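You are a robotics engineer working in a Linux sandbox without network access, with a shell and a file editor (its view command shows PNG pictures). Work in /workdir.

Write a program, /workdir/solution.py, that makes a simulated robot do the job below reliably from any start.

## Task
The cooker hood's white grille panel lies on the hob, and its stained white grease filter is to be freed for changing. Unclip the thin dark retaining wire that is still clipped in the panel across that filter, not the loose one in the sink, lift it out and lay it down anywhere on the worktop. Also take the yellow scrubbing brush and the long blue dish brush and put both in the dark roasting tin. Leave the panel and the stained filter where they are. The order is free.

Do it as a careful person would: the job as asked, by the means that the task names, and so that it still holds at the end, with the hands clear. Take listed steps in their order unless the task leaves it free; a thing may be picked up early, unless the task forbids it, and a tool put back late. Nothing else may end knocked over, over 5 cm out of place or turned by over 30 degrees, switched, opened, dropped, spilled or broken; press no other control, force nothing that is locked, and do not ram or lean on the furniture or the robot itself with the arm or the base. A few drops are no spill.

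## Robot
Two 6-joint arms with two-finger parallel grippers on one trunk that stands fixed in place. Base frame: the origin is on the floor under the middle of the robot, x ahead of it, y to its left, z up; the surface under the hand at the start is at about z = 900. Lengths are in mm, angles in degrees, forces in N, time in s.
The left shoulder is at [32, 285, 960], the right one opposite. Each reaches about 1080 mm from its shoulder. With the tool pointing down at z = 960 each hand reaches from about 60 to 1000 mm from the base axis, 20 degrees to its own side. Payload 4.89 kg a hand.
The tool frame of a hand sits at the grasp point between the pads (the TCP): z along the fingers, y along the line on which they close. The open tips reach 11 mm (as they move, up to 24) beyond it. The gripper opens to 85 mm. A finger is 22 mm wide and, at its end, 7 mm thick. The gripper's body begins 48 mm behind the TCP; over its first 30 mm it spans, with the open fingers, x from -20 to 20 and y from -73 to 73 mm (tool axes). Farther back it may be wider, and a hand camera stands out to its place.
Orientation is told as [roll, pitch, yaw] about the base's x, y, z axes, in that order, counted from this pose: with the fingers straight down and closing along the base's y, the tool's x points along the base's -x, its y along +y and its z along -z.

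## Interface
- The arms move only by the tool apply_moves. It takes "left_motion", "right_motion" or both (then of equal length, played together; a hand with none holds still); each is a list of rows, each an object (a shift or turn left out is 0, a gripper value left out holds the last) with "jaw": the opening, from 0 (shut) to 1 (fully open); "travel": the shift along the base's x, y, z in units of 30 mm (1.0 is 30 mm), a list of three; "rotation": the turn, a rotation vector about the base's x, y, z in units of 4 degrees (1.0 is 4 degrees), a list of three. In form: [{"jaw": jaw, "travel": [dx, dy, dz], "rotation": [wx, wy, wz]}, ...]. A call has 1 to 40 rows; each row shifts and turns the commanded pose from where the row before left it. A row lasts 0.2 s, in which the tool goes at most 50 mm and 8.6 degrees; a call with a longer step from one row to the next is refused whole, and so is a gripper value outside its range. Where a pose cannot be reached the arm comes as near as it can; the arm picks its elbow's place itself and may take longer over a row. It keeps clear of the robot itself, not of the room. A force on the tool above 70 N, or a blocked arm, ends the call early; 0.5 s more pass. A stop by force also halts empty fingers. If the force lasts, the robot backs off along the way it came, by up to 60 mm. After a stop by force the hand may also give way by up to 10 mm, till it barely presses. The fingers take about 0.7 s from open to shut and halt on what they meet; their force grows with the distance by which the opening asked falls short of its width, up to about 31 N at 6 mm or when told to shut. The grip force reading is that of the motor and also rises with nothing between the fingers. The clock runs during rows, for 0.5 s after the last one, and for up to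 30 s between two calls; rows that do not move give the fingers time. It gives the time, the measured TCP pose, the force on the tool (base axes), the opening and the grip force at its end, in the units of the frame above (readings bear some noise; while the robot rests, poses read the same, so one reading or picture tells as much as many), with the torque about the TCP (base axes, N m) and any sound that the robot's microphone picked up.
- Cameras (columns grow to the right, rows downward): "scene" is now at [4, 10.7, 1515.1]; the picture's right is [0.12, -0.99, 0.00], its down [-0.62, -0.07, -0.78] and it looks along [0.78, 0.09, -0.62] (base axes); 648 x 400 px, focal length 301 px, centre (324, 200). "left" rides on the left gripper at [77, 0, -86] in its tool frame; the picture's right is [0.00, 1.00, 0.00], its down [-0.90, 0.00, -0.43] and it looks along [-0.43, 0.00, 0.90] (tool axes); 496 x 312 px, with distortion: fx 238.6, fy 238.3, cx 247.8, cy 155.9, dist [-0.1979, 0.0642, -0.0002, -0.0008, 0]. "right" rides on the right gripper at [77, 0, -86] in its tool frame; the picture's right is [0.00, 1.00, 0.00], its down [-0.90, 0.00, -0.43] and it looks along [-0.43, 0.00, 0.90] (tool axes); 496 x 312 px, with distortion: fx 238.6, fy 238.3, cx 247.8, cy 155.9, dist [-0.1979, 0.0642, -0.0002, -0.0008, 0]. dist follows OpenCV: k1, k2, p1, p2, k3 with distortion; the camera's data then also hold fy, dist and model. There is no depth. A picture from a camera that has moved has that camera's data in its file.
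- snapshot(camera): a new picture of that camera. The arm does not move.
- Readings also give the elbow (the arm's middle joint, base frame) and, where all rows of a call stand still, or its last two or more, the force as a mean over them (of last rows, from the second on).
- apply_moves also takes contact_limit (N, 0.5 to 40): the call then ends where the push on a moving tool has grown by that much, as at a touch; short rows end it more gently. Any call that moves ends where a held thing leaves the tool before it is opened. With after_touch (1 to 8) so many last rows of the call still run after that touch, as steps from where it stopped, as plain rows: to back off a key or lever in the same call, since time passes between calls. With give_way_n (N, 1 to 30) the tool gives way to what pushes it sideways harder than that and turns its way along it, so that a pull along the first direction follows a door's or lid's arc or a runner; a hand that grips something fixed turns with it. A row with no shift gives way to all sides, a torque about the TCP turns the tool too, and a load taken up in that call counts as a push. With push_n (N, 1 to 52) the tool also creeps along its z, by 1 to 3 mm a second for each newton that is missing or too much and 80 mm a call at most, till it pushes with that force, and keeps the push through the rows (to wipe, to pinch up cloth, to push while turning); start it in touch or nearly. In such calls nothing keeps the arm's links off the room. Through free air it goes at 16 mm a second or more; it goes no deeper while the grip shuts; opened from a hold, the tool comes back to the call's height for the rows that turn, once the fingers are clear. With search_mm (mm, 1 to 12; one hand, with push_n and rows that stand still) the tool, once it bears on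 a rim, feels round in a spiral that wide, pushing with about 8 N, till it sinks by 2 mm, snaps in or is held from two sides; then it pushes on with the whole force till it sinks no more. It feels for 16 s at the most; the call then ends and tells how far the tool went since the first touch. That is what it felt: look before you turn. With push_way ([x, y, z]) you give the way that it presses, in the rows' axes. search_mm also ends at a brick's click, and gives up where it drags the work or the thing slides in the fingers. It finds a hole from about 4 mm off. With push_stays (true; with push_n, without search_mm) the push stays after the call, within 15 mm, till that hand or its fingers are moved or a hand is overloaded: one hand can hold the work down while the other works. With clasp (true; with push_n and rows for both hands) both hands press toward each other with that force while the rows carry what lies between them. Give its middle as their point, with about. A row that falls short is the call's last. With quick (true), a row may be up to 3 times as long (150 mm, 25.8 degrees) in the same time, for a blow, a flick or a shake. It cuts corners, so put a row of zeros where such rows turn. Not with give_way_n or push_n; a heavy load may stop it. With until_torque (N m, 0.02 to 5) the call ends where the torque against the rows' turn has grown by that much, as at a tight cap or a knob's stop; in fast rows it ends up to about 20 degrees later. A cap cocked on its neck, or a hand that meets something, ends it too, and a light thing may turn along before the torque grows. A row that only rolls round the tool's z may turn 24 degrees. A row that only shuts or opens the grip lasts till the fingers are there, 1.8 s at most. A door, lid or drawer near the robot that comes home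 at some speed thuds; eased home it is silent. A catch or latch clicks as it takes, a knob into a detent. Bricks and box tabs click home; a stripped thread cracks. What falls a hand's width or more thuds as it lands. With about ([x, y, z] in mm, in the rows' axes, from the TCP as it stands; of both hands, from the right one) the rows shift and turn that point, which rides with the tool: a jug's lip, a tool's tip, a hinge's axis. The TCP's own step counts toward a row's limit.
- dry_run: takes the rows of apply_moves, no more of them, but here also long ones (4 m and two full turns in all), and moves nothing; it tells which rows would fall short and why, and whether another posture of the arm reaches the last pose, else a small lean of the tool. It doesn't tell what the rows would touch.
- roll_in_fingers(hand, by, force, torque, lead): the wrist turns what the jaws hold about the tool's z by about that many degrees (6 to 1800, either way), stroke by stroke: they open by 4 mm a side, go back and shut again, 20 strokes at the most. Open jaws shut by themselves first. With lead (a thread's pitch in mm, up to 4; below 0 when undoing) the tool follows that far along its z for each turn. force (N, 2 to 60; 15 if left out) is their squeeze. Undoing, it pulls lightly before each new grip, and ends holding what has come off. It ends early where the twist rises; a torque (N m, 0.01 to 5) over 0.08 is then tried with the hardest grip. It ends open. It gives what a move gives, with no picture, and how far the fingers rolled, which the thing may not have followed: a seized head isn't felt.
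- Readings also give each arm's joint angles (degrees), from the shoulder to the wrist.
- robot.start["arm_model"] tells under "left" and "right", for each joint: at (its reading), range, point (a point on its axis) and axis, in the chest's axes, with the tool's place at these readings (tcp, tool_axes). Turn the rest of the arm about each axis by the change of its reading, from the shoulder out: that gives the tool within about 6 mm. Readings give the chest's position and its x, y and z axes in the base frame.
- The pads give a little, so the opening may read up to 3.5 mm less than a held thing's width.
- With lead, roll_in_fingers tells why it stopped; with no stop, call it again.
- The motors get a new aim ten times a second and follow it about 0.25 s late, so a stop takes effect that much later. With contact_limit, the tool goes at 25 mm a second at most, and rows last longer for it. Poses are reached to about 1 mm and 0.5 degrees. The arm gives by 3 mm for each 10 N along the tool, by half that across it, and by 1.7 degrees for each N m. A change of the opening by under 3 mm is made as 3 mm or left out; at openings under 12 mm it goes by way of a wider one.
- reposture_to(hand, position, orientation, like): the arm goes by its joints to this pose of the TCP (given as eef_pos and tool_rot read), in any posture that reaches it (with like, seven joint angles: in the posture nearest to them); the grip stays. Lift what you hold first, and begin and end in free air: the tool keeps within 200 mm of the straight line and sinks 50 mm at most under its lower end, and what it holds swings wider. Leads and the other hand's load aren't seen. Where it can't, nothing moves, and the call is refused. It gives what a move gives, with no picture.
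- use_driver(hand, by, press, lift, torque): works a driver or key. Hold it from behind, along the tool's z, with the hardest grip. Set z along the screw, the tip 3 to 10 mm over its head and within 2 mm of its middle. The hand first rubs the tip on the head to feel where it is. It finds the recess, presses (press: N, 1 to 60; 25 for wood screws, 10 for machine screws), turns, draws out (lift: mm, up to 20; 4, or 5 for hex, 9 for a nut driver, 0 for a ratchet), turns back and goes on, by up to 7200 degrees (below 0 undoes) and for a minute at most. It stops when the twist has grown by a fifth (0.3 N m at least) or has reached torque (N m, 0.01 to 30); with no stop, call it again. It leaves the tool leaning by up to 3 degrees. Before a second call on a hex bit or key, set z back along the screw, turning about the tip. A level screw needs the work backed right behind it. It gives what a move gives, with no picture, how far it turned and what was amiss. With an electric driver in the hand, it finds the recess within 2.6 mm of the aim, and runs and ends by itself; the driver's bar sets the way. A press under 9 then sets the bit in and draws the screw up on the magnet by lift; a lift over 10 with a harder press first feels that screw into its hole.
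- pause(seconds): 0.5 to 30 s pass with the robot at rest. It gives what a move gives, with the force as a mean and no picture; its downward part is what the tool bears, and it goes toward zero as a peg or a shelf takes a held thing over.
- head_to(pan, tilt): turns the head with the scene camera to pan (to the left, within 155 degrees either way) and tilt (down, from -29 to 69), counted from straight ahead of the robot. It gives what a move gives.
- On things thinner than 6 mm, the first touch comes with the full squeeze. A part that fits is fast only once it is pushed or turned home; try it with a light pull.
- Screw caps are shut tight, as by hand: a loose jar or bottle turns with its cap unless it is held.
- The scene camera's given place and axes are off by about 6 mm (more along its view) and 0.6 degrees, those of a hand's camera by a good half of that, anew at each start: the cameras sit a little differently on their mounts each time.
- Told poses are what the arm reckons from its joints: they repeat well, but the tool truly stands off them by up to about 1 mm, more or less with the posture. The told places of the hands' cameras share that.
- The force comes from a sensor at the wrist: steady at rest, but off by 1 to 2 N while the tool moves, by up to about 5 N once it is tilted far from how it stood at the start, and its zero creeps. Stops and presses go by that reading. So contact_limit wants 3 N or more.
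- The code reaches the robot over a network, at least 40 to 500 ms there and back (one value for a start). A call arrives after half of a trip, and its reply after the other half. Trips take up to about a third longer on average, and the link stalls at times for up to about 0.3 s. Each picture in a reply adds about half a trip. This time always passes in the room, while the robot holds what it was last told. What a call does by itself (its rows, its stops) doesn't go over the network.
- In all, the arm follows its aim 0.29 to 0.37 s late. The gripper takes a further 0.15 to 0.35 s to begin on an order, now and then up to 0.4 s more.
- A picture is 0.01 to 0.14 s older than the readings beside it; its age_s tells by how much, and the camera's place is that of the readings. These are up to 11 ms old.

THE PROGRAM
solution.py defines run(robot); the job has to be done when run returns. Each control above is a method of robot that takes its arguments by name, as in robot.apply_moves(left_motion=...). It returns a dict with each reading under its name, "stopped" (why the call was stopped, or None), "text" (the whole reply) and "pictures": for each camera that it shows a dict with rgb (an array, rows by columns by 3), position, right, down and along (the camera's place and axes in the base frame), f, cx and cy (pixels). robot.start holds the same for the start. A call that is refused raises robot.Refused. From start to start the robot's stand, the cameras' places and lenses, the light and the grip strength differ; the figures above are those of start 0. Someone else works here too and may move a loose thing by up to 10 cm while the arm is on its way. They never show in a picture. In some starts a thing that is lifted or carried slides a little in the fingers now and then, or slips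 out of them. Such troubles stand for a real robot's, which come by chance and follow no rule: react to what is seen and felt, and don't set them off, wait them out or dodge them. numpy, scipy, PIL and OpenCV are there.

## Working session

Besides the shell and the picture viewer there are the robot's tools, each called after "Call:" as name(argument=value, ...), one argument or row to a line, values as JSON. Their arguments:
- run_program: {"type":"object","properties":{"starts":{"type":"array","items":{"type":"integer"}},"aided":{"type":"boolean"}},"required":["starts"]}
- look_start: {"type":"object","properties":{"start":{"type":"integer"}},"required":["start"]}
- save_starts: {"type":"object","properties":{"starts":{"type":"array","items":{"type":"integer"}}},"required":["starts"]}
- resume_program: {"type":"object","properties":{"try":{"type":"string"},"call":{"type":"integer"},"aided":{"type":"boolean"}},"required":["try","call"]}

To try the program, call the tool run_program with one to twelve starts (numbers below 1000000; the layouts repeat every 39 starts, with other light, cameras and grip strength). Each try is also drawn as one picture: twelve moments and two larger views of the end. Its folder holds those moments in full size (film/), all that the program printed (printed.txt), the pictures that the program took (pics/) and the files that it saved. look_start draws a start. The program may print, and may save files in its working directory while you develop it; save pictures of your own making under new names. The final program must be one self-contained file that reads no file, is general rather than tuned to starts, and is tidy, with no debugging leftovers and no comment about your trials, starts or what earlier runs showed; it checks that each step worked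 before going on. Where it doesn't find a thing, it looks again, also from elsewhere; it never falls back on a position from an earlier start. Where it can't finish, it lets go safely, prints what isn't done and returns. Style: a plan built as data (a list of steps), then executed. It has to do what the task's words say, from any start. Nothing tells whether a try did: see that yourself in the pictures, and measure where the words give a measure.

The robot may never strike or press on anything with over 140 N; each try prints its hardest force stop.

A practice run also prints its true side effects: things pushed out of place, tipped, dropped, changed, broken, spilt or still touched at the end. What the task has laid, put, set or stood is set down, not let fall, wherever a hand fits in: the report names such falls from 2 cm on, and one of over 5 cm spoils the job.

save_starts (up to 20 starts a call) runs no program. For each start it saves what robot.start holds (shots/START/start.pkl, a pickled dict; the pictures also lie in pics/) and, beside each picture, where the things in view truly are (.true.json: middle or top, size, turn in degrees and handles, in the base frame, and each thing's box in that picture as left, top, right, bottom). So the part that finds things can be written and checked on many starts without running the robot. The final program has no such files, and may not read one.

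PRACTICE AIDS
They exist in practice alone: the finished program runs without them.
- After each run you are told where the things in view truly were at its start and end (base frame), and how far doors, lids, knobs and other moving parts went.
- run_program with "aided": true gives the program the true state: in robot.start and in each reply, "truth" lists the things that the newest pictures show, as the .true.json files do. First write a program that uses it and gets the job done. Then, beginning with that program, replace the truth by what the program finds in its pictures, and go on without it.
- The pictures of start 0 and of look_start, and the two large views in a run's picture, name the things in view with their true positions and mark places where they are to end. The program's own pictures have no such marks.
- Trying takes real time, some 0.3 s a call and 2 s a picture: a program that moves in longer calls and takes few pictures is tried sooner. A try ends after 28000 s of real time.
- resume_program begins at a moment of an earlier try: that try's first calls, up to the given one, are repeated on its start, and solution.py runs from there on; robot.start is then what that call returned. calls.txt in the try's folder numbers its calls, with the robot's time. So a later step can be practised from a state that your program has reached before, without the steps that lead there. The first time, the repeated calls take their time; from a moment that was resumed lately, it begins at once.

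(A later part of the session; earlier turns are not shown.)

```bash
cd /workdir; ls; cat base.py; cat aid1.py; cat cam.py; cat lg.sh
```

```text
aid1.py
base.py
cam.py
crop.py
hull.py
lg.sh
mont.py
pics
runs
sheet.py
shots
solution.py
start0
tab.py
tab.txt
v
import pickle
import numpy as np, cv2
from scipy.spatial.transform import Rotation as Rot
R0=np.diag([-1.,1.,-1.])
def rpy(r,p,y): return Rot.from_euler('xyz',[r,p,y],degrees=True).as_matrix()@R0
class Bot:
    def __init__(s,robot):
        s.r=robot; s.last=robot.start; s.n=0; s.cmd={}
        for h in('left','right'): s.sync(h)
    def pose(s,h):
        return np.array(s.last[h+'_eef_pos'],float),rpy(*s.last[h+'_tool_rot'])
    def sync(s,h): s.cmd[h]=s.pose(h)
    def rows(s,h,p,R,jaw=None,step=40,turn=7,n=None):
        p0,Ra=s.pose(h)
        p=p0 if p is None else np.array(p,float)
        R=Ra if R is None else R
        w=Rot.from_matrix(R@Ra.T).as_rotvec(degrees=True)
        d=p-p0
        n=n or max(1,int(np.ceil(max(np.linalg.norm(d)/step,np.linalg.norm(w)/turn))))
        row={'travel':(d/n/30).tolist(),'rotation':(w/n/4).tolist()}
        if jaw is not None: row['jaw']=jaw
        return [dict(row) for _ in range(n)]
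    def do(s,h,rows,tag='',**k):
        s.last=s.r.apply_moves(**{h+'_motion':rows},**k); s.rep(h,tag); return s.last
    def rep(s,h,tag=''):
        L=s.last
        print(tag,h,'t',L['time_s'],L[h+'_eef_pos'],L[h+'_tool_rot'],'F',L[h+'_ft_force'],'M',L[h+'_moment'],'open',L[h+'_opening'],L[h+'_finger_force'],'stop',L['stopped'],[l for l in L['text'].split('\n') if not l.startswith(('left','right','time_s','chest','head','truth'))][:3])
        for t in s.things():
            if t['name'] in s.watch: print('      ',t['name'],t['centre'],t.get('yaw'),t.get('tilt'),t.get('foot_top_z'))
    watch=('retaining wire','hood grille panel')
    def things(s):
        T=s.last.get('truth') or []
        return T['things'] if isinstance(T,dict) else T
    def go(s,h,p=None,R=None,jaw=None,step=40,turn=7,tag='',n=None,**k):
        return s.do(h,s.rows(h,p,R,jaw,step,turn,n),tag,**k)
    def by(s,h,d,**k): return s.go(h,s.pose(h)[0]+np.array(d,float),**k)
    def jaw(s,h,j,tag='jaw'): return s.do(h,[{'jaw':j}],tag)
    def snap(s,c,name=None):
        r=s.r.snapshot(camera=c); p=r['pictures'][c]
        name=name or f'{s.n:02d}'; s.n+=1
        pickle.dump(dict(p,truth=r.get('truth'),read={k:v for k,v in r.items() if k not in('pictures','truth','text')}),open(f's_{name}_{c}.pkl','wb'))
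        cv2.imwrite(f's_{name}_{c}.png',p['rgb'][:,:,::-1])
        return p
def slack(h,p,R):
    sg=1 if h=='left' else -1
    W=np.array(p)-242*R[:,2]; rel=W[:2]-[60,420*sg]; rho=np.hypot(*rel); a=np.sqrt(rho**2-134**2)
    th=np.arctan2(rel[1],rel[0])+sg*np.arctan2(134,a); u=np.array([np.cos(th),np.sin(th),0]); n=np.array([-u[1],u[0],0])
    a5=np.cross(R[:,2],n); a5/=np.linalg.norm(a5)
    return 817-np.hypot(a-100*a5@u,W[2]-100*a5[2]-960)
def Rx(a): return Rot.from_euler('x',a,degrees=True).as_matrix()
def Ry(a): return Rot.from_euler('y',a,degrees=True).as_matrix()
def Rz(a): return Rot.from_euler('z',a,degrees=True).as_matrix()
def T(b,name,cams=()):
    for c in (None,)+tuple(cams):
        if c: b.last={**b.last,**b.r.snapshot(camera=c)}
        for t in b.things():
            if t['name']==name: return t
def run(robot):
    b=Bot(robot); b.watch=('retaining wire','dish brush','scrubbing brush','roasting tin','hood grille panel')
    seen={}
    rep=b.rep
    def rep2(h,tag=''):
        w=b.watch; b.watch=(); rep(h,tag); b.watch=w
        for t in b.things():
            k=(t['centre'],t.get('yaw'),t.get('tilt'),t.get('foot_top_z'))
            if t['name'] in w and seen.get(t['name'])!=k: seen[t['name']]=k; print('        ',t['name'],*k)
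    b.rep=rep2
    P=np.array(T(b,'hood grille panel')['centre']); o=P-[882,-50,998]
    h='left'
    b.go('right',[450,-400,1200]); robot.head_to(pan=0,tilt=38)
    yl=187+o[1]; xg=60+np.sqrt(785**2-(420-yl)**2)
    b.go(h,[xg-60,yl-60,1130],rpy(0,0,0),jaw=.18); b.last={**b.last,**robot.snapshot(camera='scene')}; b.snap(h)
    b.go(h,[xg,yl,990]); b.snap(h)
    b.by(h,[0,0,-25],step=2,contact_limit=3.5,tag='touch')
    b.by(h,[0,0,.4]); b.jaw(h,0)
    if b.last['left_finger_force']<16: b.jaw(h,.18); b.jaw(h,0)
    b.by(h,[0,0,12],step=1.5,tag='pop')
    b.go(h,[xg,yl,1080],step=12); b.go(h,[xg,yl,1165],step=12)
    b.go(h,[xg-70,yl+30,1195],step=15); b.snap('scene')
    b.go(h,[600+o[0],560+o[1],1190],rpy(0,0,90),step=20,turn=5); b.snap(h)
    xf=420+o[0]; y=600+o[1]
    b.go(h,[xf+135,y,1110],step=15); b.snap(h)
    for a in (60,40,20,4):
        b.go(h,[xf+180-180*np.cos(np.radians(a)),y,924+180*np.sin(np.radians(a))],step=12)
    b.by(h,[0,0,-25],step=2,contact_limit=3.5,tag='touch'); b.snap(h)
    b.jaw(h,.2); b.by(h,[0,0,60],step=15); b.by(h,[0,0,120]); b.snap(h)
    b.go(h,[450,650,1200],rpy(0,0,0))
    h='right'
    b.go(h,[700+o[0],-220+o[1],1150],rpy(0,-20,0),jaw=.5); b.snap(h); b.last={**b.last,**robot.snapshot(camera='scene')}
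    for attempt in range(2):
        t=T(b,'dish brush',('scene','right')); c=np.array(t['centre']); yaw=t['yaw']+90
        g=c+Rz(yaw)@[-4,-18,6]
        for lean in range(0,45,5):
            R=Rz(yaw)@Ry(-lean)@rpy(0,0,-90)
            if slack(h,g+[0,0,30],R)>15 and slack(h,g-90*R[:,2],R)>10: break
        print('lean',lean)
        b.go(h,g-90*R[:,2],R); b.snap(h)
        if np.linalg.norm(np.array(T(b,'dish brush',('scene',))['centre'])-c)<4: break
    b.go(h,g-6*R[:,2],step=15); b.snap(h); b.jaw(h,0)
    b.go(h,g-6*R[:,2]+[0,0,20],step=8); b.go(h,g+[-50,0,80],step=15); b.snap(h)
    tin=np.array(T(b,'roasting tin',('scene',))['centre'])
    R2=Rx(-8)@Rz(-yaw)@R
    b.go(h,[650+o[0],-50+o[1],1080],step=25); b.last={**b.last,**robot.snapshot(camera='scene')}
    b.go(h,[tin[0]+55,tin[1]-18,1060],R2,step=25); b.snap(h)
    tin=np.array(T(b,'roasting tin',('scene',))['centre'])
    b.go(h,[tin[0]+55,tin[1]-18,1060]); b.go(h,[tin[0]+55,tin[1]-18,955],step=15)
    b.by(h,[0,0,-35],step=3,contact_limit=3.5,tag='touch'); b.snap(h)
    b.jaw(h,.45); b.go(h,b.pose(h)[0]-120*R2[:,2],step=20); b.snap(h)
    b.go(h,[650,-100,1130],rpy(0,0,0),jaw=.7)
    for attempt in range(2):
        t=T(b,'scrubbing brush',('scene','right')); c=np.array(t['centre']); yaw=t['yaw']
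        g=c+Rz(yaw)@[-10,0,33]
        for lean in range(0,45,5):
            R=Rz(yaw)@Ry(-lean)@R0
            if slack(h,g+[0,0,20],R)>15 and slack(h,g-90*R[:,2],R)>10: break
        print('lean',lean)
        b.go(h,g-90*R[:,2],R); b.snap(h)
        if np.linalg.norm(np.array(T(b,'scrubbing brush',('scene',))['centre'])-c)<4: break
    b.go(h,g-4*R[:,2],step=15); b.snap(h); b.jaw(h,0)
    b.go(h,g+[0,0,20],step=8); b.go(h,g+[-50,0,60],step=15); b.snap(h)
    b.go(h,[650+o[0],-50+o[1],1090],step=25); b.last={**b.last,**robot.snapshot(camera='scene')}
    tin=np.array(T(b,'roasting tin',('scene',))['centre'])
    R2=Rz(90-yaw)@R
    b.go(h,[tin[0]-40,tin[1],1090],R2,step=25); b.snap(h)
    tin=np.array(T(b,'roasting tin',('scene',))['centre'])
    b.go(h,[tin[0]-40,tin[1],1090]); b.go(h,[tin[0]-40,tin[1],1000],step=15)
    b.by(h,[0,0,-35],step=3,contact_limit=3.5,tag='touch'); b.snap(h)
    b.jaw(h,.6); b.go(h,b.pose(h)[0]-120*R2[:,2],step=20); b.snap(h)
    b.go(h,[500,-250,1200],rpy(0,0,0)); b.last={**b.last,**robot.snapshot(camera='scene')}; b.rep(h)
import numpy as np, cv2, pickle, json
def ld(f):
    if f.endswith('.pkl'): return pickle.load(open(f,'rb'))
    d=json.load(open(f[:-4]+'.json')); d['rgb']=cv2.imread(f)[:,:,::-1].copy()
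    for k in('position','right','down','along','dist'):
        if k in d: d[k]=np.array(d[k],float)
    return d
def proj(p,P):
    P=np.asarray(P,float)-p['position']
    z=P@p['along']; x=P@p['right']/z; y=P@p['down']/z
    if 'dist' in p:
        k1,k2,p1,p2,k3=p['dist']; r=x*x+y*y; f=1+r*(k1+r*(k2+r*k3))
        x,y=x*f+2*p1*x*y+p2*(r+2*x*x),y*f+p1*(r+2*y*y)+2*p2*x*y
    return np.stack([p['cx']+p['f']*x,p['cy']+p.get('fy',p['f'])*y],-1)
def ray(p,uv):
    uv=np.asarray(uv,float).reshape(-1,2)
    K=np.array([[p['f'],0,p['cx']],[0,p.get('fy',p['f']),p['cy']],[0,0,1]])
    n=cv2.undistortPointsIter(uv[:,None],K,np.array(p.get('dist',np.zeros(5)),float),None,None,(3,40,1e-8))[:,0]
    return n[:,:1]*p['right']+n[:,1:]*p['down']+p['along']
def onz(p,uv,z):
    r=ray(p,uv); return p['position']+r*((z-p['position'][2])/r[:,2:])
def tri(obs):
    A=np.zeros((3,3));b=np.zeros(3)
    for p,uv in obs:
        r=ray(p,uv)[0]; r/=np.linalg.norm(r); M=np.eye(3)-np.outer(r,r); A+=M; b+=M@p['position']
    return np.linalg.solve(A,b)
def ortho(p,x0,x1,y0,y1,z,s):
    X,Y=np.meshgrid(np.arange(x1,x0,-s),np.arange(y1,y0,-s),indexing='ij')
    uv=proj(p,np.stack([X,Y,np.full_like(X,z)],-1)).astype(np.float32)
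    return cv2.remap(p['rgb'],uv[...,0],uv[...,1],cv2.INTER_CUBIC)
#!/bin/bash
# compact log view
sed -E "s/ M \[[^]]*\]//; s/ stop None \[\]//; s/stopped in row ([0-9]+) \((left|right) hand\): the force on the tool changed[^[]*\[.*got\"/TOUCH\1/; s/\.0([],])/\1/g" "$1"
```

```bash
cd /workdir; ./lg.sh runs/012_start5/printed.txt | cut -c1-220 | tail -70
```

```text
         scrubbing brush [837, -120, 991] 0.0 0 [949, 1033]
         dish brush [917, -166, 990] -92.0 10 [948, 1032]
         retaining wire [861, 147, 961] -90.0 4 [945, 978]
 left t 31.1 [822.7, 237.2, 1079.1] [0, 0, 0.2] F [-0.3, -0.1, -0.9] open 2.1 21.3
         retaining wire [858, 162, 1007] -91.0 34 [944, 1069]
 left t 33.8 [824.1, 237.1, 1163.8] [0, 0, 0.2] F [0.2, 0.3, -0.6] open 2.1 22.3
         retaining wire [856, 193, 1062] -97.0 61 [969, 1156]
 left t 36.2 [753, 266.9, 1195.8] [0, 0, 0.2] F [0.5, -0.4, 0.3] open 2.1 21.5
         retaining wire [786, 224, 1094] -97.0 62 [1000, 1188]
 left t 41.9 [598.7, 611.2, 1190] [0, 0.1, 89.7] F [0.3, -0.1, -0.8] open 2.1 21.6
         retaining wire [629, 642, 1083] -12.0 71 [982, 1184]
 left t 45.4 [555.7, 649.4, 1110.6] [0, -0.2, 89.7] F [0, -0.2, 0.6] open 2.1 22.1
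         retaining wire [580, 679, 1002] -18.0 74 [896, 1107]
 left t 48.3 [510.4, 649.9, 1079.8] [0, 0, 89.7] F [0.2, 0.4, 0] open 2.1 22.2
         retaining wire [559, 684, 984] -5.0 57 [896, 1072]
 left t 50.7 [462, 650, 1039.6] [0, 0, 89.7] F [-0.3, -0.8, -0.2] open 2.1 21.7
         retaining wire [532, 685, 963] -2.0 39 [896, 1030]
 left t 53.0 [431.1, 650.2, 986] [0, -0.1, 89.7] F [0, 0.3, -0.4] open 2.1 21.9
         retaining wire [515, 687, 935] -1.0 20 [896, 975]
 left t 55.2 [420.5, 650, 936.5] [0, 0, 89.7] F [0.7, 0.3, 0.9] open 2.1 21.8
         retaining wire [510, 688, 910] 0.0 5 [897, 923]
touch left t 57.8 [420.8, 650.4, 924.6] [0, 0, 89.7] F [-0.5, 0.5, -0.3] open 2.1 22.0 stop TOUCH8]
         retaining wire [510, 688, 904] 0.0 1 [897, 911]
jaw left t 60.3 [420.7, 650.3, 924.8] [0, 0, 89.7] F [-0.4, 0.2, 0.1] open 16.8 0.0
         retaining wire [510, 688, 902] 0.0 0 [897, 908]
 left t 62.3 [420.5, 650.1, 984.7] [0, -0.1, 89.7] F [-0.3, 0.5, -0.6] open 16.8 0.1
 left t 64.0 [420.5, 650.1, 1104.2] [0, -0.1, 89.7] F [-0.3, 0.1, 0] open 16.8 0.1
 left t 68.5 [450.3, 650.2, 1201] [0, 0.1, 0.3] F [-1.3, 0.3, -0.7] open 16.8 0.1
 right t 71.7 [699.8, -170, 1149.6] [0.1, -19.9, -0.1] F [-1.1, -1.1, 0.2] open 43.2 0.1
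lean 10
 right t 77.1 [897.5, -184.4, 1086.3] [10, -0.1, -91.9] F [-1.3, -0.2, 0.1] open 43.2 0.0
 right t 80.2 [911.5, -183.9, 1001.1] [10, -0.1, -91.8] F [-0.7, -0.5, 0.8] open 43.2 0.0
jaw right t 82.9 [911.4, -183.8, 1001.3] [10, -0.1, -91.8] F [-0.4, -0.2, 0.7] open 18.0 27.8
         scrubbing brush [836, -120, 991] 0.0 0 [949, 1033]
         dish brush [913, -166, 990] -90.0 10 [948, 1032]
 right t 85.1 [911.3, -183.6, 1021.8] [10, -0.1, -91.8] F [-0.4, -0.1, 0.2] open 0.0 23.0 stop stopped in row 3 (right hand): the held thing left the tool; the commanded pose is now the measured one ['stopped in row 3 (r
         dish brush [932, -160, 969] -99.0 1 [948, 991]
 right t 86.3 [904.3, -183.7, 1029.9] [10, -0.1, -91.8] F [0.2, -0.5, -0.4] open 0.0 22.8 stop stopped in row 1 (right hand): the held thing left the tool; the commanded pose is now the measured one ['stopped in row 1 (r
 right t 90.8 [649.7, -0.5, 1080.7] [10.1, -0.1, -91.9] F [-0.7, -1, -0.2] open 0.0 22.4
         scrubbing brush [812, -80, 991] -12.0 0 [949, 1033]
 right t 94.4 [559.2, 182, 1060.1] [9.8, -8.2, -90] F [-1.2, -0.7, 0.4] open 0.0 22.7
 right t 96.5 [560.1, 182, 1060.1] [9.8, -8.1, -90] F [-1.2, -1, 0.2] open 0.0 23.2
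 right t 99.3 [560.4, 181.9, 955.3] [9.8, -8.1, -90] F [-0.9, -0.4, 0.9] open 0.0 22.6
touch right t 102.5 [560.6, 181.8, 929.8] [9.8, -8.1, -90] F [-0.6, -0.7, 2.1] open 0.0 22.2 stop TOUCH11]
jaw right t 105.1 [560.5, 182.1, 931.1] [9.8, -8.1, -90] F [-0.3, -0.5, 3.4] open 38.4 0.0
 right t 107.5 [538.9, 198.2, 1046.3] [9.8, -8.1, -90] F [-1, -1, 0.4] open 38.1 0.1
 right t 112.0 [649.4, -98.9, 1129.7] [0.1, 0.1, 0.2] F [-0.2, 0.3, 0.5] open 60.0 0.1
lean 5
 right t 114.0 [794.8, -76.2, 1114] [-0.1, -4.8, -12.2] F [-0.6, -1, 0.5] open 60.0 0.0
 right t 117.1 [801.8, -77.9, 1028.6] [0, -4.9, -12.2] F [0.2, 0.2, 0.7] open 60.0 0.1
jaw right t 119.7 [801.9, -77.9, 1028.5] [0, -4.9, -12.2] F [0.1, 0.5, 0.9] open 25.5 27.9
 right t 121.3 [802.8, -78.1, 1043.6] [0, -4.9, -12.2] F [-0.6, -0.2, -1.5] open 25.5 27.5
         scrubbing brush [812, -80, 1006] -12.0 0 [964, 1048]
 right t 123.5 [752.1, -78.1, 1084.6] [0, -4.9, -12.2] F [-0.1, -0.2, -1] open 25.5 27.8
         scrubbing brush [761, -80, 1042] -12.0 1 [998, 1085]
 right t 126.6 [649.7, -0.6, 1089.6] [0, -4.9, -12.2] F [-0.4, 0.2, -0.7] open 25.5 27.7
         scrubbing brush [659, -3, 1047] -12.0 1 [1003, 1090]
 right t 131.4 [465.5, 201.1, 1089.2] [-0.1, -5.1, 89.8] F [0.6, -0.2, -1.8] open 25.5 28.2
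         scrubbing brush [465, 211, 1046] 90.0 1 [1003, 1090]
 right t 133.5 [464.7, 200.1, 1090.6] [-0.1, -5.1, 89.8] F [0.1, 0, -1.5] open 25.5 28.0
         scrubbing brush [464, 209, 1048] 90.0 1 [1004, 1091]
 right t 136.0 [465.1, 200, 1000.1] [-0.1, -5.1, 89.8] F [0.4, 0, -1.2] open 25.5 28.0
         scrubbing brush [465, 209, 957] 90.0 1 [914, 1001]
touch right t 138.3 [465, 199.7, 989.9] [-0.2, -5.3, 89.8] F [0.5, -0.1, -0.1] open 25.5 27.7 stop TOUCH6]
         scrubbing brush [465, 209, 947] 90.0 1 [904, 990]
jaw right t 140.9 [465, 199.7, 989.9] [-0.2, -5.3, 89.8] F [0.4, -0.2, 0.6] open 50.7 0.0
         scrubbing brush [465, 209, 946] 90.0 0 [904, 988]
 right t 143.3 [464.9, 189.1, 1108.7] [-0.2, -5.3, 89.8] F [-0.5, 0, 0] open 50.7 0.1
 right t 147.8 [499.8, -250.2, 1199.7] [0.2, 0.4, 0.3] F [0.1, 0.4, -0.1] open 50.7 0.0
 right t 147.8 [499.8, -250.2, 1199.7] [0.2, 0.4, 0.3] F [0.1, 0.4, -0.1] open 50.7 0.0 stop None ['taken']
```

```bash
cd /workdir; ./lg.sh runs/012_start7/printed.txt | cut -c1-200 | tail -52; ls runs/012_start7 runs/012_start7/pics | head -100
```

```text
         retaining wire [628, 730, 998] -14.0 75 [896, 1100]
 left t 28.7 [560.1, 649.9, 1080.1] [0.1, 0, 90] F [0.3, 0.3, -0.2] open 2.1 17.5
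         retaining wire [608, 734, 982] -3.0 57 [896, 1068]
 left t 30.6 [512.4, 650.2, 1039.7] [0.1, 0, 90] F [0.1, -0.5, -0.7] open 2.1 17.1
         retaining wire [581, 736, 961] -1.0 39 [896, 1027]
 left t 32.4 [480.6, 650.4, 985.9] [0.2, 0, 90] F [0.1, -0.1, 0] open 2.1 17.6
         retaining wire [564, 737, 934] 0.0 20 [896, 972]
 left t 34.1 [470.2, 649.9, 936.5] [0.1, 0.1, 90] F [0.1, 0.4, 0] open 2.1 16.8
         retaining wire [559, 737, 909] 0.0 5 [897, 922]
touch left t 36.4 [470.1, 649.8, 924.4] [0.2, 0, 90] F [-0.2, -0.2, 0.7] open 2.1 17.4 stop TOUCH8]
         retaining wire [559, 737, 904] 0.0 1 [897, 910]
jaw left t 37.7 [470.1, 649.8, 924.6] [0.1, 0, 90] F [-0.2, 0.3, 0.4] open 16.8 0.1
         retaining wire [559, 737, 902] 0.0 0 [897, 908]
 left t 39.2 [469.7, 649.2, 984.4] [0.2, 0, 90] F [-0.7, 0.5, -0.7] open 16.8 0.0
 left t 40.6 [470.4, 649.3, 1104.1] [0.1, 0, 90] F [-0.4, -0.3, -1] open 16.8 0.0
 left t 44.0 [449, 650.6, 1200.8] [0.1, 0.2, 0.1] F [-0.4, -0.5, -0.5] open 16.8 0.0
 right t 47.5 [749.6, -171, 1150.6] [0, -20.1, -0.1] F [-0.2, -0.7, -0.5] open 42.3 0.1
lean 20
 right t 51.4 [931.1, -182.1, 1080.2] [19.8, -0.1, -91.8] F [-0.1, -0.4, 0.1] open 42.3 0.1
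 right t 54.2 [961, -183.3, 1001.7] [19.8, -0.1, -91.7] F [-0.6, -0.9, -0.4] open 42.3 0.1
jaw right t 55.7 [961, -183.3, 1001.2] [19.8, -0.1, -91.7] F [-0.1, -0.4, -0.2] open 18.5 24.0
         dish brush [964, -167, 990] -91.0 10 [948, 1033]
 right t 57.0 [961.1, -183.3, 1021.5] [19.8, -0.1, -91.7] F [-0.3, -1.3, -0.7] open 0.0 17.5 stop stopped in row 3 (right hand): the held thing left the tool; the commanded pose is now the measured on
         dish brush [984, -162, 969] -100.0 1 [948, 991]
 right t 58.7 [912.5, -184, 1075.4] [19.8, -0.1, -91.7] F [-0.3, -0.9, -0.5] open 0.0 17.8
 right t 61.8 [700.6, -0.4, 1080.5] [19.9, -0.2, -91.8] F [-0.1, -1.1, -0.2] open 0.0 18.0
 right t 64.4 [609.3, 182.3, 1060.8] [20, -8, -90.2] F [-0.1, -1.1, -0.5] open 0.0 18.3
 right t 65.4 [610, 182.7, 1059.1] [19.9, -7.9, -90.1] F [-0.2, -0.9, 0.1] open 0.0 17.6
 right t 67.4 [609.8, 181.8, 955.2] [19.9, -8, -90.2] F [0.2, -0.5, 0.2] open 0.0 18.0
touch right t 70.2 [609.5, 181.6, 928.8] [19.9, -7.9, -90.1] F [0, -1.2, 1.6] open 0.0 17.3 stop TOUCH11]
jaw right t 71.8 [610.3, 181.5, 930.7] [20, -7.9, -90.2] F [0.1, -1.3, 2.7] open 39.2 0.0
 right t 73.6 [569.2, 197.1, 1040.3] [20, -7.9, -90.1] F [0.8, -0.5, -0.2] open 38.1 0.0
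 right t 77.0 [649.1, -100.6, 1129.9] [0.3, 0, 0.2] F [-0.2, 0.8, 0] open 59.8 0.0
lean 10
 right t 79.0 [861.3, -119.1, 1112] [-0.4, -9.9, 0.2] F [-0.1, -0.9, -0.4] open 59.8 0.1
 right t 80.9 [875, -120.8, 1029.3] [-0.4, -10, 0.1] F [-1, -0.8, 0.3] open 59.8 0.1
jaw right t 82.7 [875.1, -120.8, 1029.1] [-0.4, -10, 0.2] F [-0.5, -0.7, 0.2] open 25.5 23.1
         scrubbing brush [886, -121, 991] 0.0 1 [949, 1033]
 right t 83.7 [874.8, -120.2, 1043.5] [-0.4, -9.9, 0.2] F [0, -0.3, -1.3] open 25.5 23.7
         scrubbing brush [886, -120, 1005] 0.0 1 [963, 1048]
 right t 85.4 [828.4, -120, 1082.7] [-0.4, -10, 0.1] F [0.4, -0.6, 0] open 0.0 17.3 stop stopped in row 5 (right hand): the held thing left the tool; the commanded pose is now the measured one ['stopp
         scrubbing brush [864, -117, 991] 0.0 0 [949, 1033]
         dish brush [983, -162, 969] -100.0 1 [948, 991]
 right t 87.7 [700.1, -0.1, 1089.7] [-0.5, -10, 0.1] F [0.3, -0.5, -0.2] open 0.0 17.5
 right t 91.1 [515.3, 200.2, 1090.3] [-0.1, -10, 89.9] F [-0.3, 0, 0] open 0.0 17.4
 right t 92.0 [515.4, 199.9, 1089.3] [-0.1, -10, 89.8] F [-0.5, -0.4, 0.1] open 0.0 17.8
 right t 93.9 [514.6, 200, 1000.6] [-0.1, -10, 89.8] F [-0.2, -0.2, 0.7] open 0.0 17.8
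touch right t 96.9 [514.7, 200.3, 965.3] [0, -10, 89.8] F [-0.2, -0.3, 0.4] open 0.0 17.3
jaw right t 98.7 [514.7, 200.3, 965.3] [0, -10, 90.1] F [-0.2, 0.1, 0.4] open 51.4 0.1
 right t 100.6 [514.3, 178.8, 1083.6] [-0.1, -10, 90.1] F [-0.5, 0.1, -0.4] open 51.4 0.0
 right t 103.9 [500.1, -249.7, 1200.6] [0.5, 0.2, -0.2] F [-0.2, 0.4, -0.5] open 51.4 0.1
 right t 103.9 [500.1, -249.7, 1200.6] [0.5, 0.2, -0.2] F [-0.2, 0.4, -0.5] open 51.4 0.1 stop None ['taken']
runs/012_start7:
calls.txt
film
film.png
pics
printed.txt
s_00_left.pkl
s_00_left.png
s_01_left.pkl
s_01_left.png
s_02_scene.pkl
s_02_scene.png
s_03_left.pkl
s_03_left.png
s_04_left.pkl
s_04_left.png
s_05_left.pkl
s_05_left.png
s_06_left.pkl
s_06_left.png
s_07_right.pkl
s_07_right.png
s_08_right.pkl
s_08_right.png
s_09_right.pkl
s_09_right.png
s_10_right.pkl
s_10_right.png
s_11_right.pkl
s_11_right.png
s_12_right.pkl
s_12_right.png
s_13_right.pkl
s_13_right.png
s_14_right.pkl
s_14_right.png
s_15_right.pkl
s_15_right.png
s_16_right.pkl
s_16_right.png
s_17_right.pkl
s_17_right.png
s_18_right.pkl
s_18_right.png
s_19_right.pkl
s_19_right.png
solution.py

runs/012_start7/pics:
000_left.json
000_left.png
000_right.json
000_right.png
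000_scene.json
000_scene.png
004_scene.json
004_scene.png
005_left.json
005_left.png
007_left.json
007_left.png
017_scene.json
017_scene.png
019_left.json
019_left.png
022_left.json
022_left.png
029_left.json
029_left.png
034_left.json
034_left.png
038_right.json
038_right.png
039_scene.json
039_scene.png
041_right.json
041_right.png
044_right.json
044_right.png
048_right.json
048_right.png
051_scene.json
051_scene.png
053_right.json
053_right.png
058_right.json
058_right.png
062_right.json
062_right.png
066_right.json
066_right.png
068_right.json
068_right.png
073_right.json
073_right.png
075_scene.json
075_scene.png
077_right.json
077_right.png
082_right.json
```

```bash
cd /workdir; for s in 8 9; do echo == $s; ./lg.sh runs/012_start$s/printed.txt | cut -c1-170 | tail -58 | grep -v "retaining"; done
```

```text
== 8
touch left t 43.8 [420.8, 650.9, 923.6] [-0.1, -0.1, 89.9] F [-0.3, 0.1, 1] open 2.0 18.7 stop TOUCH9]
jaw left t 45.9 [420.8, 650.8, 923.8] [-0.1, -0.1, 89.9] F [-0.4, 0.5, 0.8] open 16.8 0.0
 left t 47.6 [420.3, 650.6, 983.8] [-0.1, -0.1, 89.9] F [0.2, -0.2, -0.5] open 16.8 0.1
 left t 49.1 [420.2, 650.7, 1103.8] [-0.2, -0.2, 89.8] F [-0.3, -0.5, -0.5] open 16.8 0.1
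 left t 53.2 [450, 649.4, 1200.2] [0.3, 0.2, 0.1] F [0.1, 0.1, -0.7] open 16.8 0.0
 right t 56.7 [700.1, -171, 1151.2] [0.2, -19.8, 0] F [-0.3, -0.2, 1.6] open 42.2 0.0
lean 10
 right t 61.3 [895.6, -185.2, 1083.4] [9.9, -0.2, -91.9] F [0, -0.3, 0.7] open 42.2 0.1
 right t 64.8 [911.9, -184.1, 1001.8] [9.8, -0.3, -91.9] F [0.1, 0, 0.8] open 42.2 0.0
jaw right t 67.6 [912, -184.1, 1001.9] [9.9, -0.3, -91.9] F [0.5, -0.1, 0.9] open 18.2 34.0
         scrubbing brush [836, -120, 991] 0.0 0 [949, 1033]
         dish brush [914, -167, 990] -91.0 10 [948, 1032]
 right t 69.1 [911.4, -183.9, 1020.9] [9.8, -0.3, -91.9] F [0.3, -0.2, -0.5] open 18.2 33.6
         scrubbing brush [837, -120, 991] 0.0 0 [949, 1033]
         dish brush [916, -165, 994] -91.0 11 [951, 1036]
 right t 71.0 [862.5, -185.3, 1076.5] [9.8, -0.3, -91.9] F [0.5, -0.2, -0.4] open 18.2 33.8
         scrubbing brush [828, -121, 991] 0.0 0 [949, 1033]
         dish brush [868, -166, 1049] -91.0 11 [1007, 1092]
 right t 74.7 [649.6, -0.5, 1080.1] [9.9, -0.3, -91.9] F [0.6, -0.7, -0.3] open 18.2 33.6
         dish brush [655, 19, 1053] -91.0 10 [1010, 1095]
 right t 77.8 [560.2, 182.3, 1060.7] [10, -7.8, -90] F [0.5, -1.4, 0.4] open 18.2 34.1
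         dish brush [565, 198, 1031] -89.0 3 [1004, 1058]
 right t 79.4 [560.4, 181.7, 1060.3] [10, -7.9, -90.1] F [0.8, -0.9, 0.8] open 18.2 33.7
         dish brush [565, 197, 1031] -90.0 3 [1004, 1057]
 right t 81.9 [560, 181.9, 954.7] [10.1, -8, -90] F [0.6, -0.4, 2.5] open 18.2 34.0
         dish brush [565, 198, 925] -90.0 2 [902, 947]
touch right t 83.2 [559.9, 182.1, 953.8] [10, -7.9, -90] F [0.7, -1.1, 2.7] open 18.2 33.7 stop TOUCH3]
         dish brush [565, 197, 924] -90.0 2 [903, 944]
jaw right t 85.4 [559.9, 182.1, 953.8] [10, -7.9, -90] F [0.7, -1.2, 1.4] open 38.9 0.1
         dish brush [564, 197, 924] -90.0 0 [904, 943]
 right t 87.7 [538.8, 198.5, 1070] [10, -7.9, -90] F [0.4, -1, 0.7] open 38.9 0.0
 right t 91.6 [650.4, -100.9, 1130.6] [-0.1, 0.1, -0.1] F [0.4, 0.1, -0.1] open 59.7 0.1
lean 5
 right t 93.5 [810.6, -120.4, 1113.6] [0.1, -5.1, -0.2] F [0.1, -0.2, 1.2] open 59.7 0.0
 right t 96.1 [817.4, -121.5, 1027.6] [0.1, -5.2, -0.2] F [0.3, 0.1, 0.6] open 59.7 0.0
jaw right t 98.2 [817.4, -121.4, 1027.6] [0.1, -5.2, -0.2] F [0.8, 0.7, 0.9] open 25.7 34.0
 right t 99.8 [818.3, -121.4, 1043.9] [0.1, -5.1, -0.2] F [0.4, -0.1, -0.8] open 25.7 34.2
         scrubbing brush [829, -121, 1007] 0.0 0 [965, 1049]
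 right t 101.7 [767.7, -121, 1083.9] [0.1, -5.2, -0.2] F [0.4, -0.4, -0.7] open 25.7 33.8
         scrubbing brush [779, -121, 1047] 0.0 0 [1005, 1089]
 right t 104.4 [649.8, 0.7, 1090] [0.1, -5.2, -0.2] F [0.5, -0.4, -0.7] open 25.7 33.2
         scrubbing brush [660, 1, 1050] 0.0 1 [1006, 1093]
 right t 108.3 [465.2, 198.9, 1089.9] [-0.2, -5, 90] F [0.8, -0.2, -1.1] open 25.7 34.0
         scrubbing brush [465, 209, 1050] 90.0 1 [1006, 1093]
 right t 109.9 [465.6, 200.7, 1090.7] [-0.2, -5, 90] F [1.1, 0, -1] open 25.7 33.5
         scrubbing brush [466, 211, 1050] 90.0 1 [1007, 1094]
 right t 112.2 [465.1, 199.9, 999.5] [-0.2, -5, 90] F [0.7, 0.2, -0.6] open 25.7 34.0
         scrubbing brush [465, 210, 959] 90.0 1 [916, 1003]
touch right t 114.4 [464.3, 200.2, 987.4] [-0.2, -5.1, 89.9] F [0.6, 0.4, 0.4] open 25.7 34.0 stop TOUCH7]
         scrubbing brush [464, 211, 947] 90.0 1 [904, 990]
jaw right t 116.5 [464.3, 200.3, 987.5] [-0.2, -5.1, 90] F [0.6, 0.1, 0.6] open 50.8 0.0
         scrubbing brush [464, 211, 946] 90.0 0 [904, 988]
 right t 118.8 [464.6, 188.5, 1106.9] [-0.2, -5.1, 90] F [0.9, 0.2, -0.4] open 50.8 0.1
 right t 122.7 [499.4, -249.1, 1200.4] [0.3, 0.1, 0] F [0.9, 0, 0.4] open 50.8 0.2
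 right t 122.7 [499.4, -249.1, 1200.4] [0.3, 0.1, 0] F [0.9, 0, 0.4] open 50.8 0.2 stop None ['taken']
== 9
 left t 38.9 [461.4, 599.9, 1039.7] [-0.1, -0.2, 90] F [0.3, -0.5, 1.1] open 2.0 17.6
 left t 40.7 [431.4, 599.9, 985.1] [-0.1, -0.2, 90] F [0.7, 0.1, 1.1] open 2.0 17.7
 left t 42.4 [420.6, 600.1, 936.8] [-0.1, -0.2, 90] F [0.2, 0.1, 0.5] open 2.0 17.6
touch left t 44.8 [420.5, 600.4, 923.9] [-0.1, -0.2, 90] F [0.9, 0, 0.6] open 2.0 17.7 stop TOUCH9]
jaw left t 46.2 [420.5, 600.4, 924] [-0.1, -0.2, 90] F [0.6, -0.3, 0.6] open 16.7 0.0
 left t 47.7 [420.5, 599.9, 983.8] [-0.1, -0.3, 90] F [0.5, 0.7, -0.2] open 16.7 0.1
 left t 48.9 [420.1, 599.5, 1104.1] [-0.1, -0.2, 90] F [-0.4, 0.8, 0.1] open 16.7 0.1
 left t 52.3 [450.3, 650.8, 1200.5] [0, 0.2, 0] F [0.1, -0.1, 0.2] open 16.7 0.1
 right t 55.4 [700, -220, 1150.3] [-0.1, -19.8, -0.2] F [0.5, 0.1, 0.9] open 42.5 0.0
lean 10
 right t 59.1 [896.7, -234.9, 1084.9] [10.2, -0.1, -91.9] F [0, 0.1, 0.5] open 42.5 0.0
 right t 61.9 [911.4, -234.3, 1002.2] [10.2, -0.1, -91.8] F [0.4, 0.2, 0.7] open 42.5 0.0
jaw right t 64.0 [911.4, -234.3, 1002.3] [10.2, -0.1, -91.8] F [0.4, 0, 0.6] open 18.0 23.4
         dish brush [914, -217, 990] -91.0 10 [948, 1032]
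 right t 65.3 [911.3, -234.5, 1020.8] [10.2, -0.1, -91.8] F [0.4, 0, -0.7] open 18.0 23.4
         dish brush [914, -217, 1008] -91.0 10 [966, 1051]
 right t 67.0 [862.9, -235, 1076.4] [10.1, -0.1, -91.8] F [0.4, -0.1, -0.5] open 18.0 24.0
         dish brush [866, -217, 1064] -91.0 10 [1022, 1106]
 right t 70.1 [650.1, -50.3, 1079.5] [10.2, -0.2, -91.8] F [0.6, -0.3, -0.3] open 18.0 23.8
         dish brush [653, -32, 1067] -91.0 10 [1025, 1109]
 right t 72.7 [560.4, 132.4, 1060.1] [9.9, -8, -89.9] F [0.4, -0.4, -0.2] open 18.0 23.8
         dish brush [563, 149, 1045] -89.0 3 [1020, 1071]
 right t 73.7 [559.6, 132.3, 1060] [9.9, -8, -89.9] F [0.7, -0.4, -0.1] open 18.0 23.7
         dish brush [562, 149, 1045] -89.0 3 [1019, 1071]
 right t 75.9 [559.9, 132, 955.8] [10, -8, -89.9] F [0.5, -0.5, -0.1] open 18.0 24.5
         dish brush [563, 149, 941] -89.0 3 [915, 966]
touch right t 78.1 [560.1, 132.2, 938.6] [10, -8, -89.9] F [0.4, -0.4, 1.6] open 18.0 23.1 stop TOUCH8]
         dish brush [563, 149, 924] -90.0 2 [903, 944]
jaw right t 79.5 [560.1, 132.2, 938.6] [9.9, -8, -89.9] F [0.2, 0, 0.8] open 38.8 0.1
         dish brush [562, 149, 924] -90.0 0 [904, 943]
 right t 81.3 [539.1, 148.4, 1055.4] [9.9, -8, -89.8] F [0.6, 0.1, -0.1] open 38.8 0.1
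 right t 84.7 [649.4, -99.8, 1129.5] [0.2, 0, -0.3] F [0.7, 0.3, -0.1] open 59.5 0.0
lean 0
 right t 86.6 [827.1, -170.4, 1113.8] [-0.4, 0, 0.1] F [0.3, -0.5, -0.3] open 59.5 0.0
 right t 88.5 [827, -169.2, 1029.3] [-0.4, 0, 0.1] F [0.3, 0, 0.5] open 59.5 0.0
jaw right t 90.3 [827.1, -169.5, 1029.3] [-0.4, -0.1, 0.1] F [0.5, 0.1, 0.7] open 25.5 23.5
 right t 91.4 [826.8, -169.4, 1043.3] [-0.4, -0.1, 0.1] F [0.3, 0.2, -1.3] open 25.5 24.0
         scrubbing brush [836, -170, 1005] 0.0 0 [963, 1047]
 right t 93.0 [776.7, -170.3, 1084.3] [-0.4, -0.1, 0.1] F [0.4, -0.4, -1.6] open 25.5 24.0
         scrubbing brush [786, -171, 1046] 0.0 0 [1004, 1088]
 right t 95.2 [649.9, -49.9, 1089.2] [-0.4, -0.1, 0.1] F [0.2, -0.3, -1.2] open 25.5 23.9
         scrubbing brush [660, -50, 1051] 0.0 0 [1009, 1093]
 right t 98.6 [465, 149.9, 1090.4] [0.2, -0.1, 90.1] F [0.7, -0.2, -1.2] open 25.5 24.4
         scrubbing brush [466, 159, 1052] 90.0 0 [1010, 1094]
 right t 99.5 [465.3, 149.6, 1090.4] [0.2, -0.1, 90.1] F [0.3, -0.1, -0.9] open 25.5 23.5
 right t 101.6 [465.5, 150.7, 999.7] [0.2, -0.2, 90.1] F [0.3, -0.1, -1] open 25.5 24.2
         scrubbing brush [466, 160, 962] 90.0 0 [919, 1004]
touch right t 103.7 [465.7, 150.8, 984.1] [0.2, -0.2, 90.1] F [0.7, -0.2, 0.4] open 25.5 23.6 stop TOUCH8]
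         scrubbing brush [466, 160, 946] 90.0 0 [904, 988]
jaw right t 105.1 [465.7, 150.8, 984.2] [0.2, -0.2, 90.1] F [0.3, -0.4, -0.1] open 50.7 0.1
 right t 106.9 [465.2, 150.5, 1104.4] [0.1, -0.2, 90.1] F [0.2, -0.2, -0.3] open 50.7 0.1
 right t 110.3 [500.4, -250.1, 1200.5] [0.2, 0, -0.1] F [0.4, 0, 0.1] open 50.7 0.0
 right t 110.3 [500.4, -250.1, 1200.5] [0.2, 0, -0.1] F [0.4, 0, 0.1] open 50.7 0.0 stop None ['taken']
```

```bash
cd /workdir; cat sheet.py crop.py; python3 sheet.py v/a.png 2 1.4 shots/0/pics/000_scene.png shots/7/pics/000_scene.png shots/14/pics/000_scene.png shots/23/pics/000_scene.png; ls shots/0/pics; cat shots/0/pics/000_scene.true.json | head -c 5000
```

```text
import sys,cv2,numpy as np,glob,os
out,cols,k=sys.argv[1],int(sys.argv[2]),float(sys.argv[3])
ims=[]
for f in sys.argv[4:]:
    im=cv2.resize(cv2.imread(f),None,fx=k,fy=k,interpolation=cv2.INTER_CUBIC if k>=1 else cv2.INTER_AREA)
    cv2.putText(im,'/'.join(f.split('/')[-2:])[-34:],(5,15),0,0.5,(0,0,255),1); ims.append(im)
H=max(i.shape[0] for i in ims);W=max(i.shape[1] for i in ims)
rows=-(-len(ims)//cols)
o=np.zeros((rows*H,cols*W,3),np.uint8)
for n,i in enumerate(ims): o[n//cols*H:n//cols*H+i.shape[0],n%cols*W:n%cols*W+i.shape[1]]=i
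cv2.imwrite(out,o)
import sys,cv2
f,x0,y0,x1,y1,k=sys.argv[1],*map(int,sys.argv[2:7])
im=cv2.imread(f)[y0:y1,x0:x1]
cv2.imwrite(sys.argv[7] if len(sys.argv)>7 else 'v/c.png',cv2.resize(im,None,fx=k,fy=k,interpolation=cv2.INTER_CUBIC))
000_left.json
000_left.png
000_left.true.json
000_right.json
000_right.png
000_right.true.json
000_scene.json
000_scene.png
000_scene.true.json
{"time_s": 0.0, "things": [{"name": "hood grille panel", "centre": [882.0, -50.0, 998.0], "size": [545.0, 424.0, 106.0], "yaw": -90.0, "tilt": 0, "foot_top_z": [945.0, 1051.0], "handles": [[1083.0, -50.0, 1022.0]], "box": [280, 118, 472, 220]}, {"name": "scrubbing brush", "centre": [837.0, -170.0, 991.0], "size": [163.0, 63.0, 84.0], "yaw": 0.0, "tilt": 0, "foot_top_z": [949.0, 1033.0], "handles": [[827.0, -171.0, 1024.0]], "box": [399, 154, 421, 195]}, {"name": "roasting tin", "centre": [505.0, 150.0, 932.0], "size": [400.0, 270.0, 65.0], "yaw": -90.0, "tilt": 0, "foot_top_z": [900.0, 965.0], "handles": [[505.0, 347.0, 962.0], [505.0, -47.0, 962.0]], "box": [207, 209, 374, 306]}, {"name": "dish brush", "centre": [917.0, -217.0, 990.0], "size": [250.0, 50.0, 39.0], "yaw": -92.0, "tilt": 10, "foot_top_z": [948.0, 1032.0], "handles": [[918.0, -152.0, 995.0]], "box": [384, 153, 458, 173]}, {"name": "oven mode dial", "centre": [347.0, 92.0, 806.0], "handles": [[344.0, 92.0, 806.0]], "moves": "turns", "axis": [1.0, 0.0, 0.0], "pivot": [358.0, 92.0, 806.0], "now": 0.0, "shut_open": [0.0, 270.0], "box": [300, 335, 318, 352]}, {"name": "retaining wire", "centre": [861.0, 97.0, 954.0], "size": [182.0, 378.0, 8.0], "yaw": -90.0, "tilt": 0, "foot_top_z": [950.0, 958.0], "box": [291, 145, 356, 209]}]}
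```

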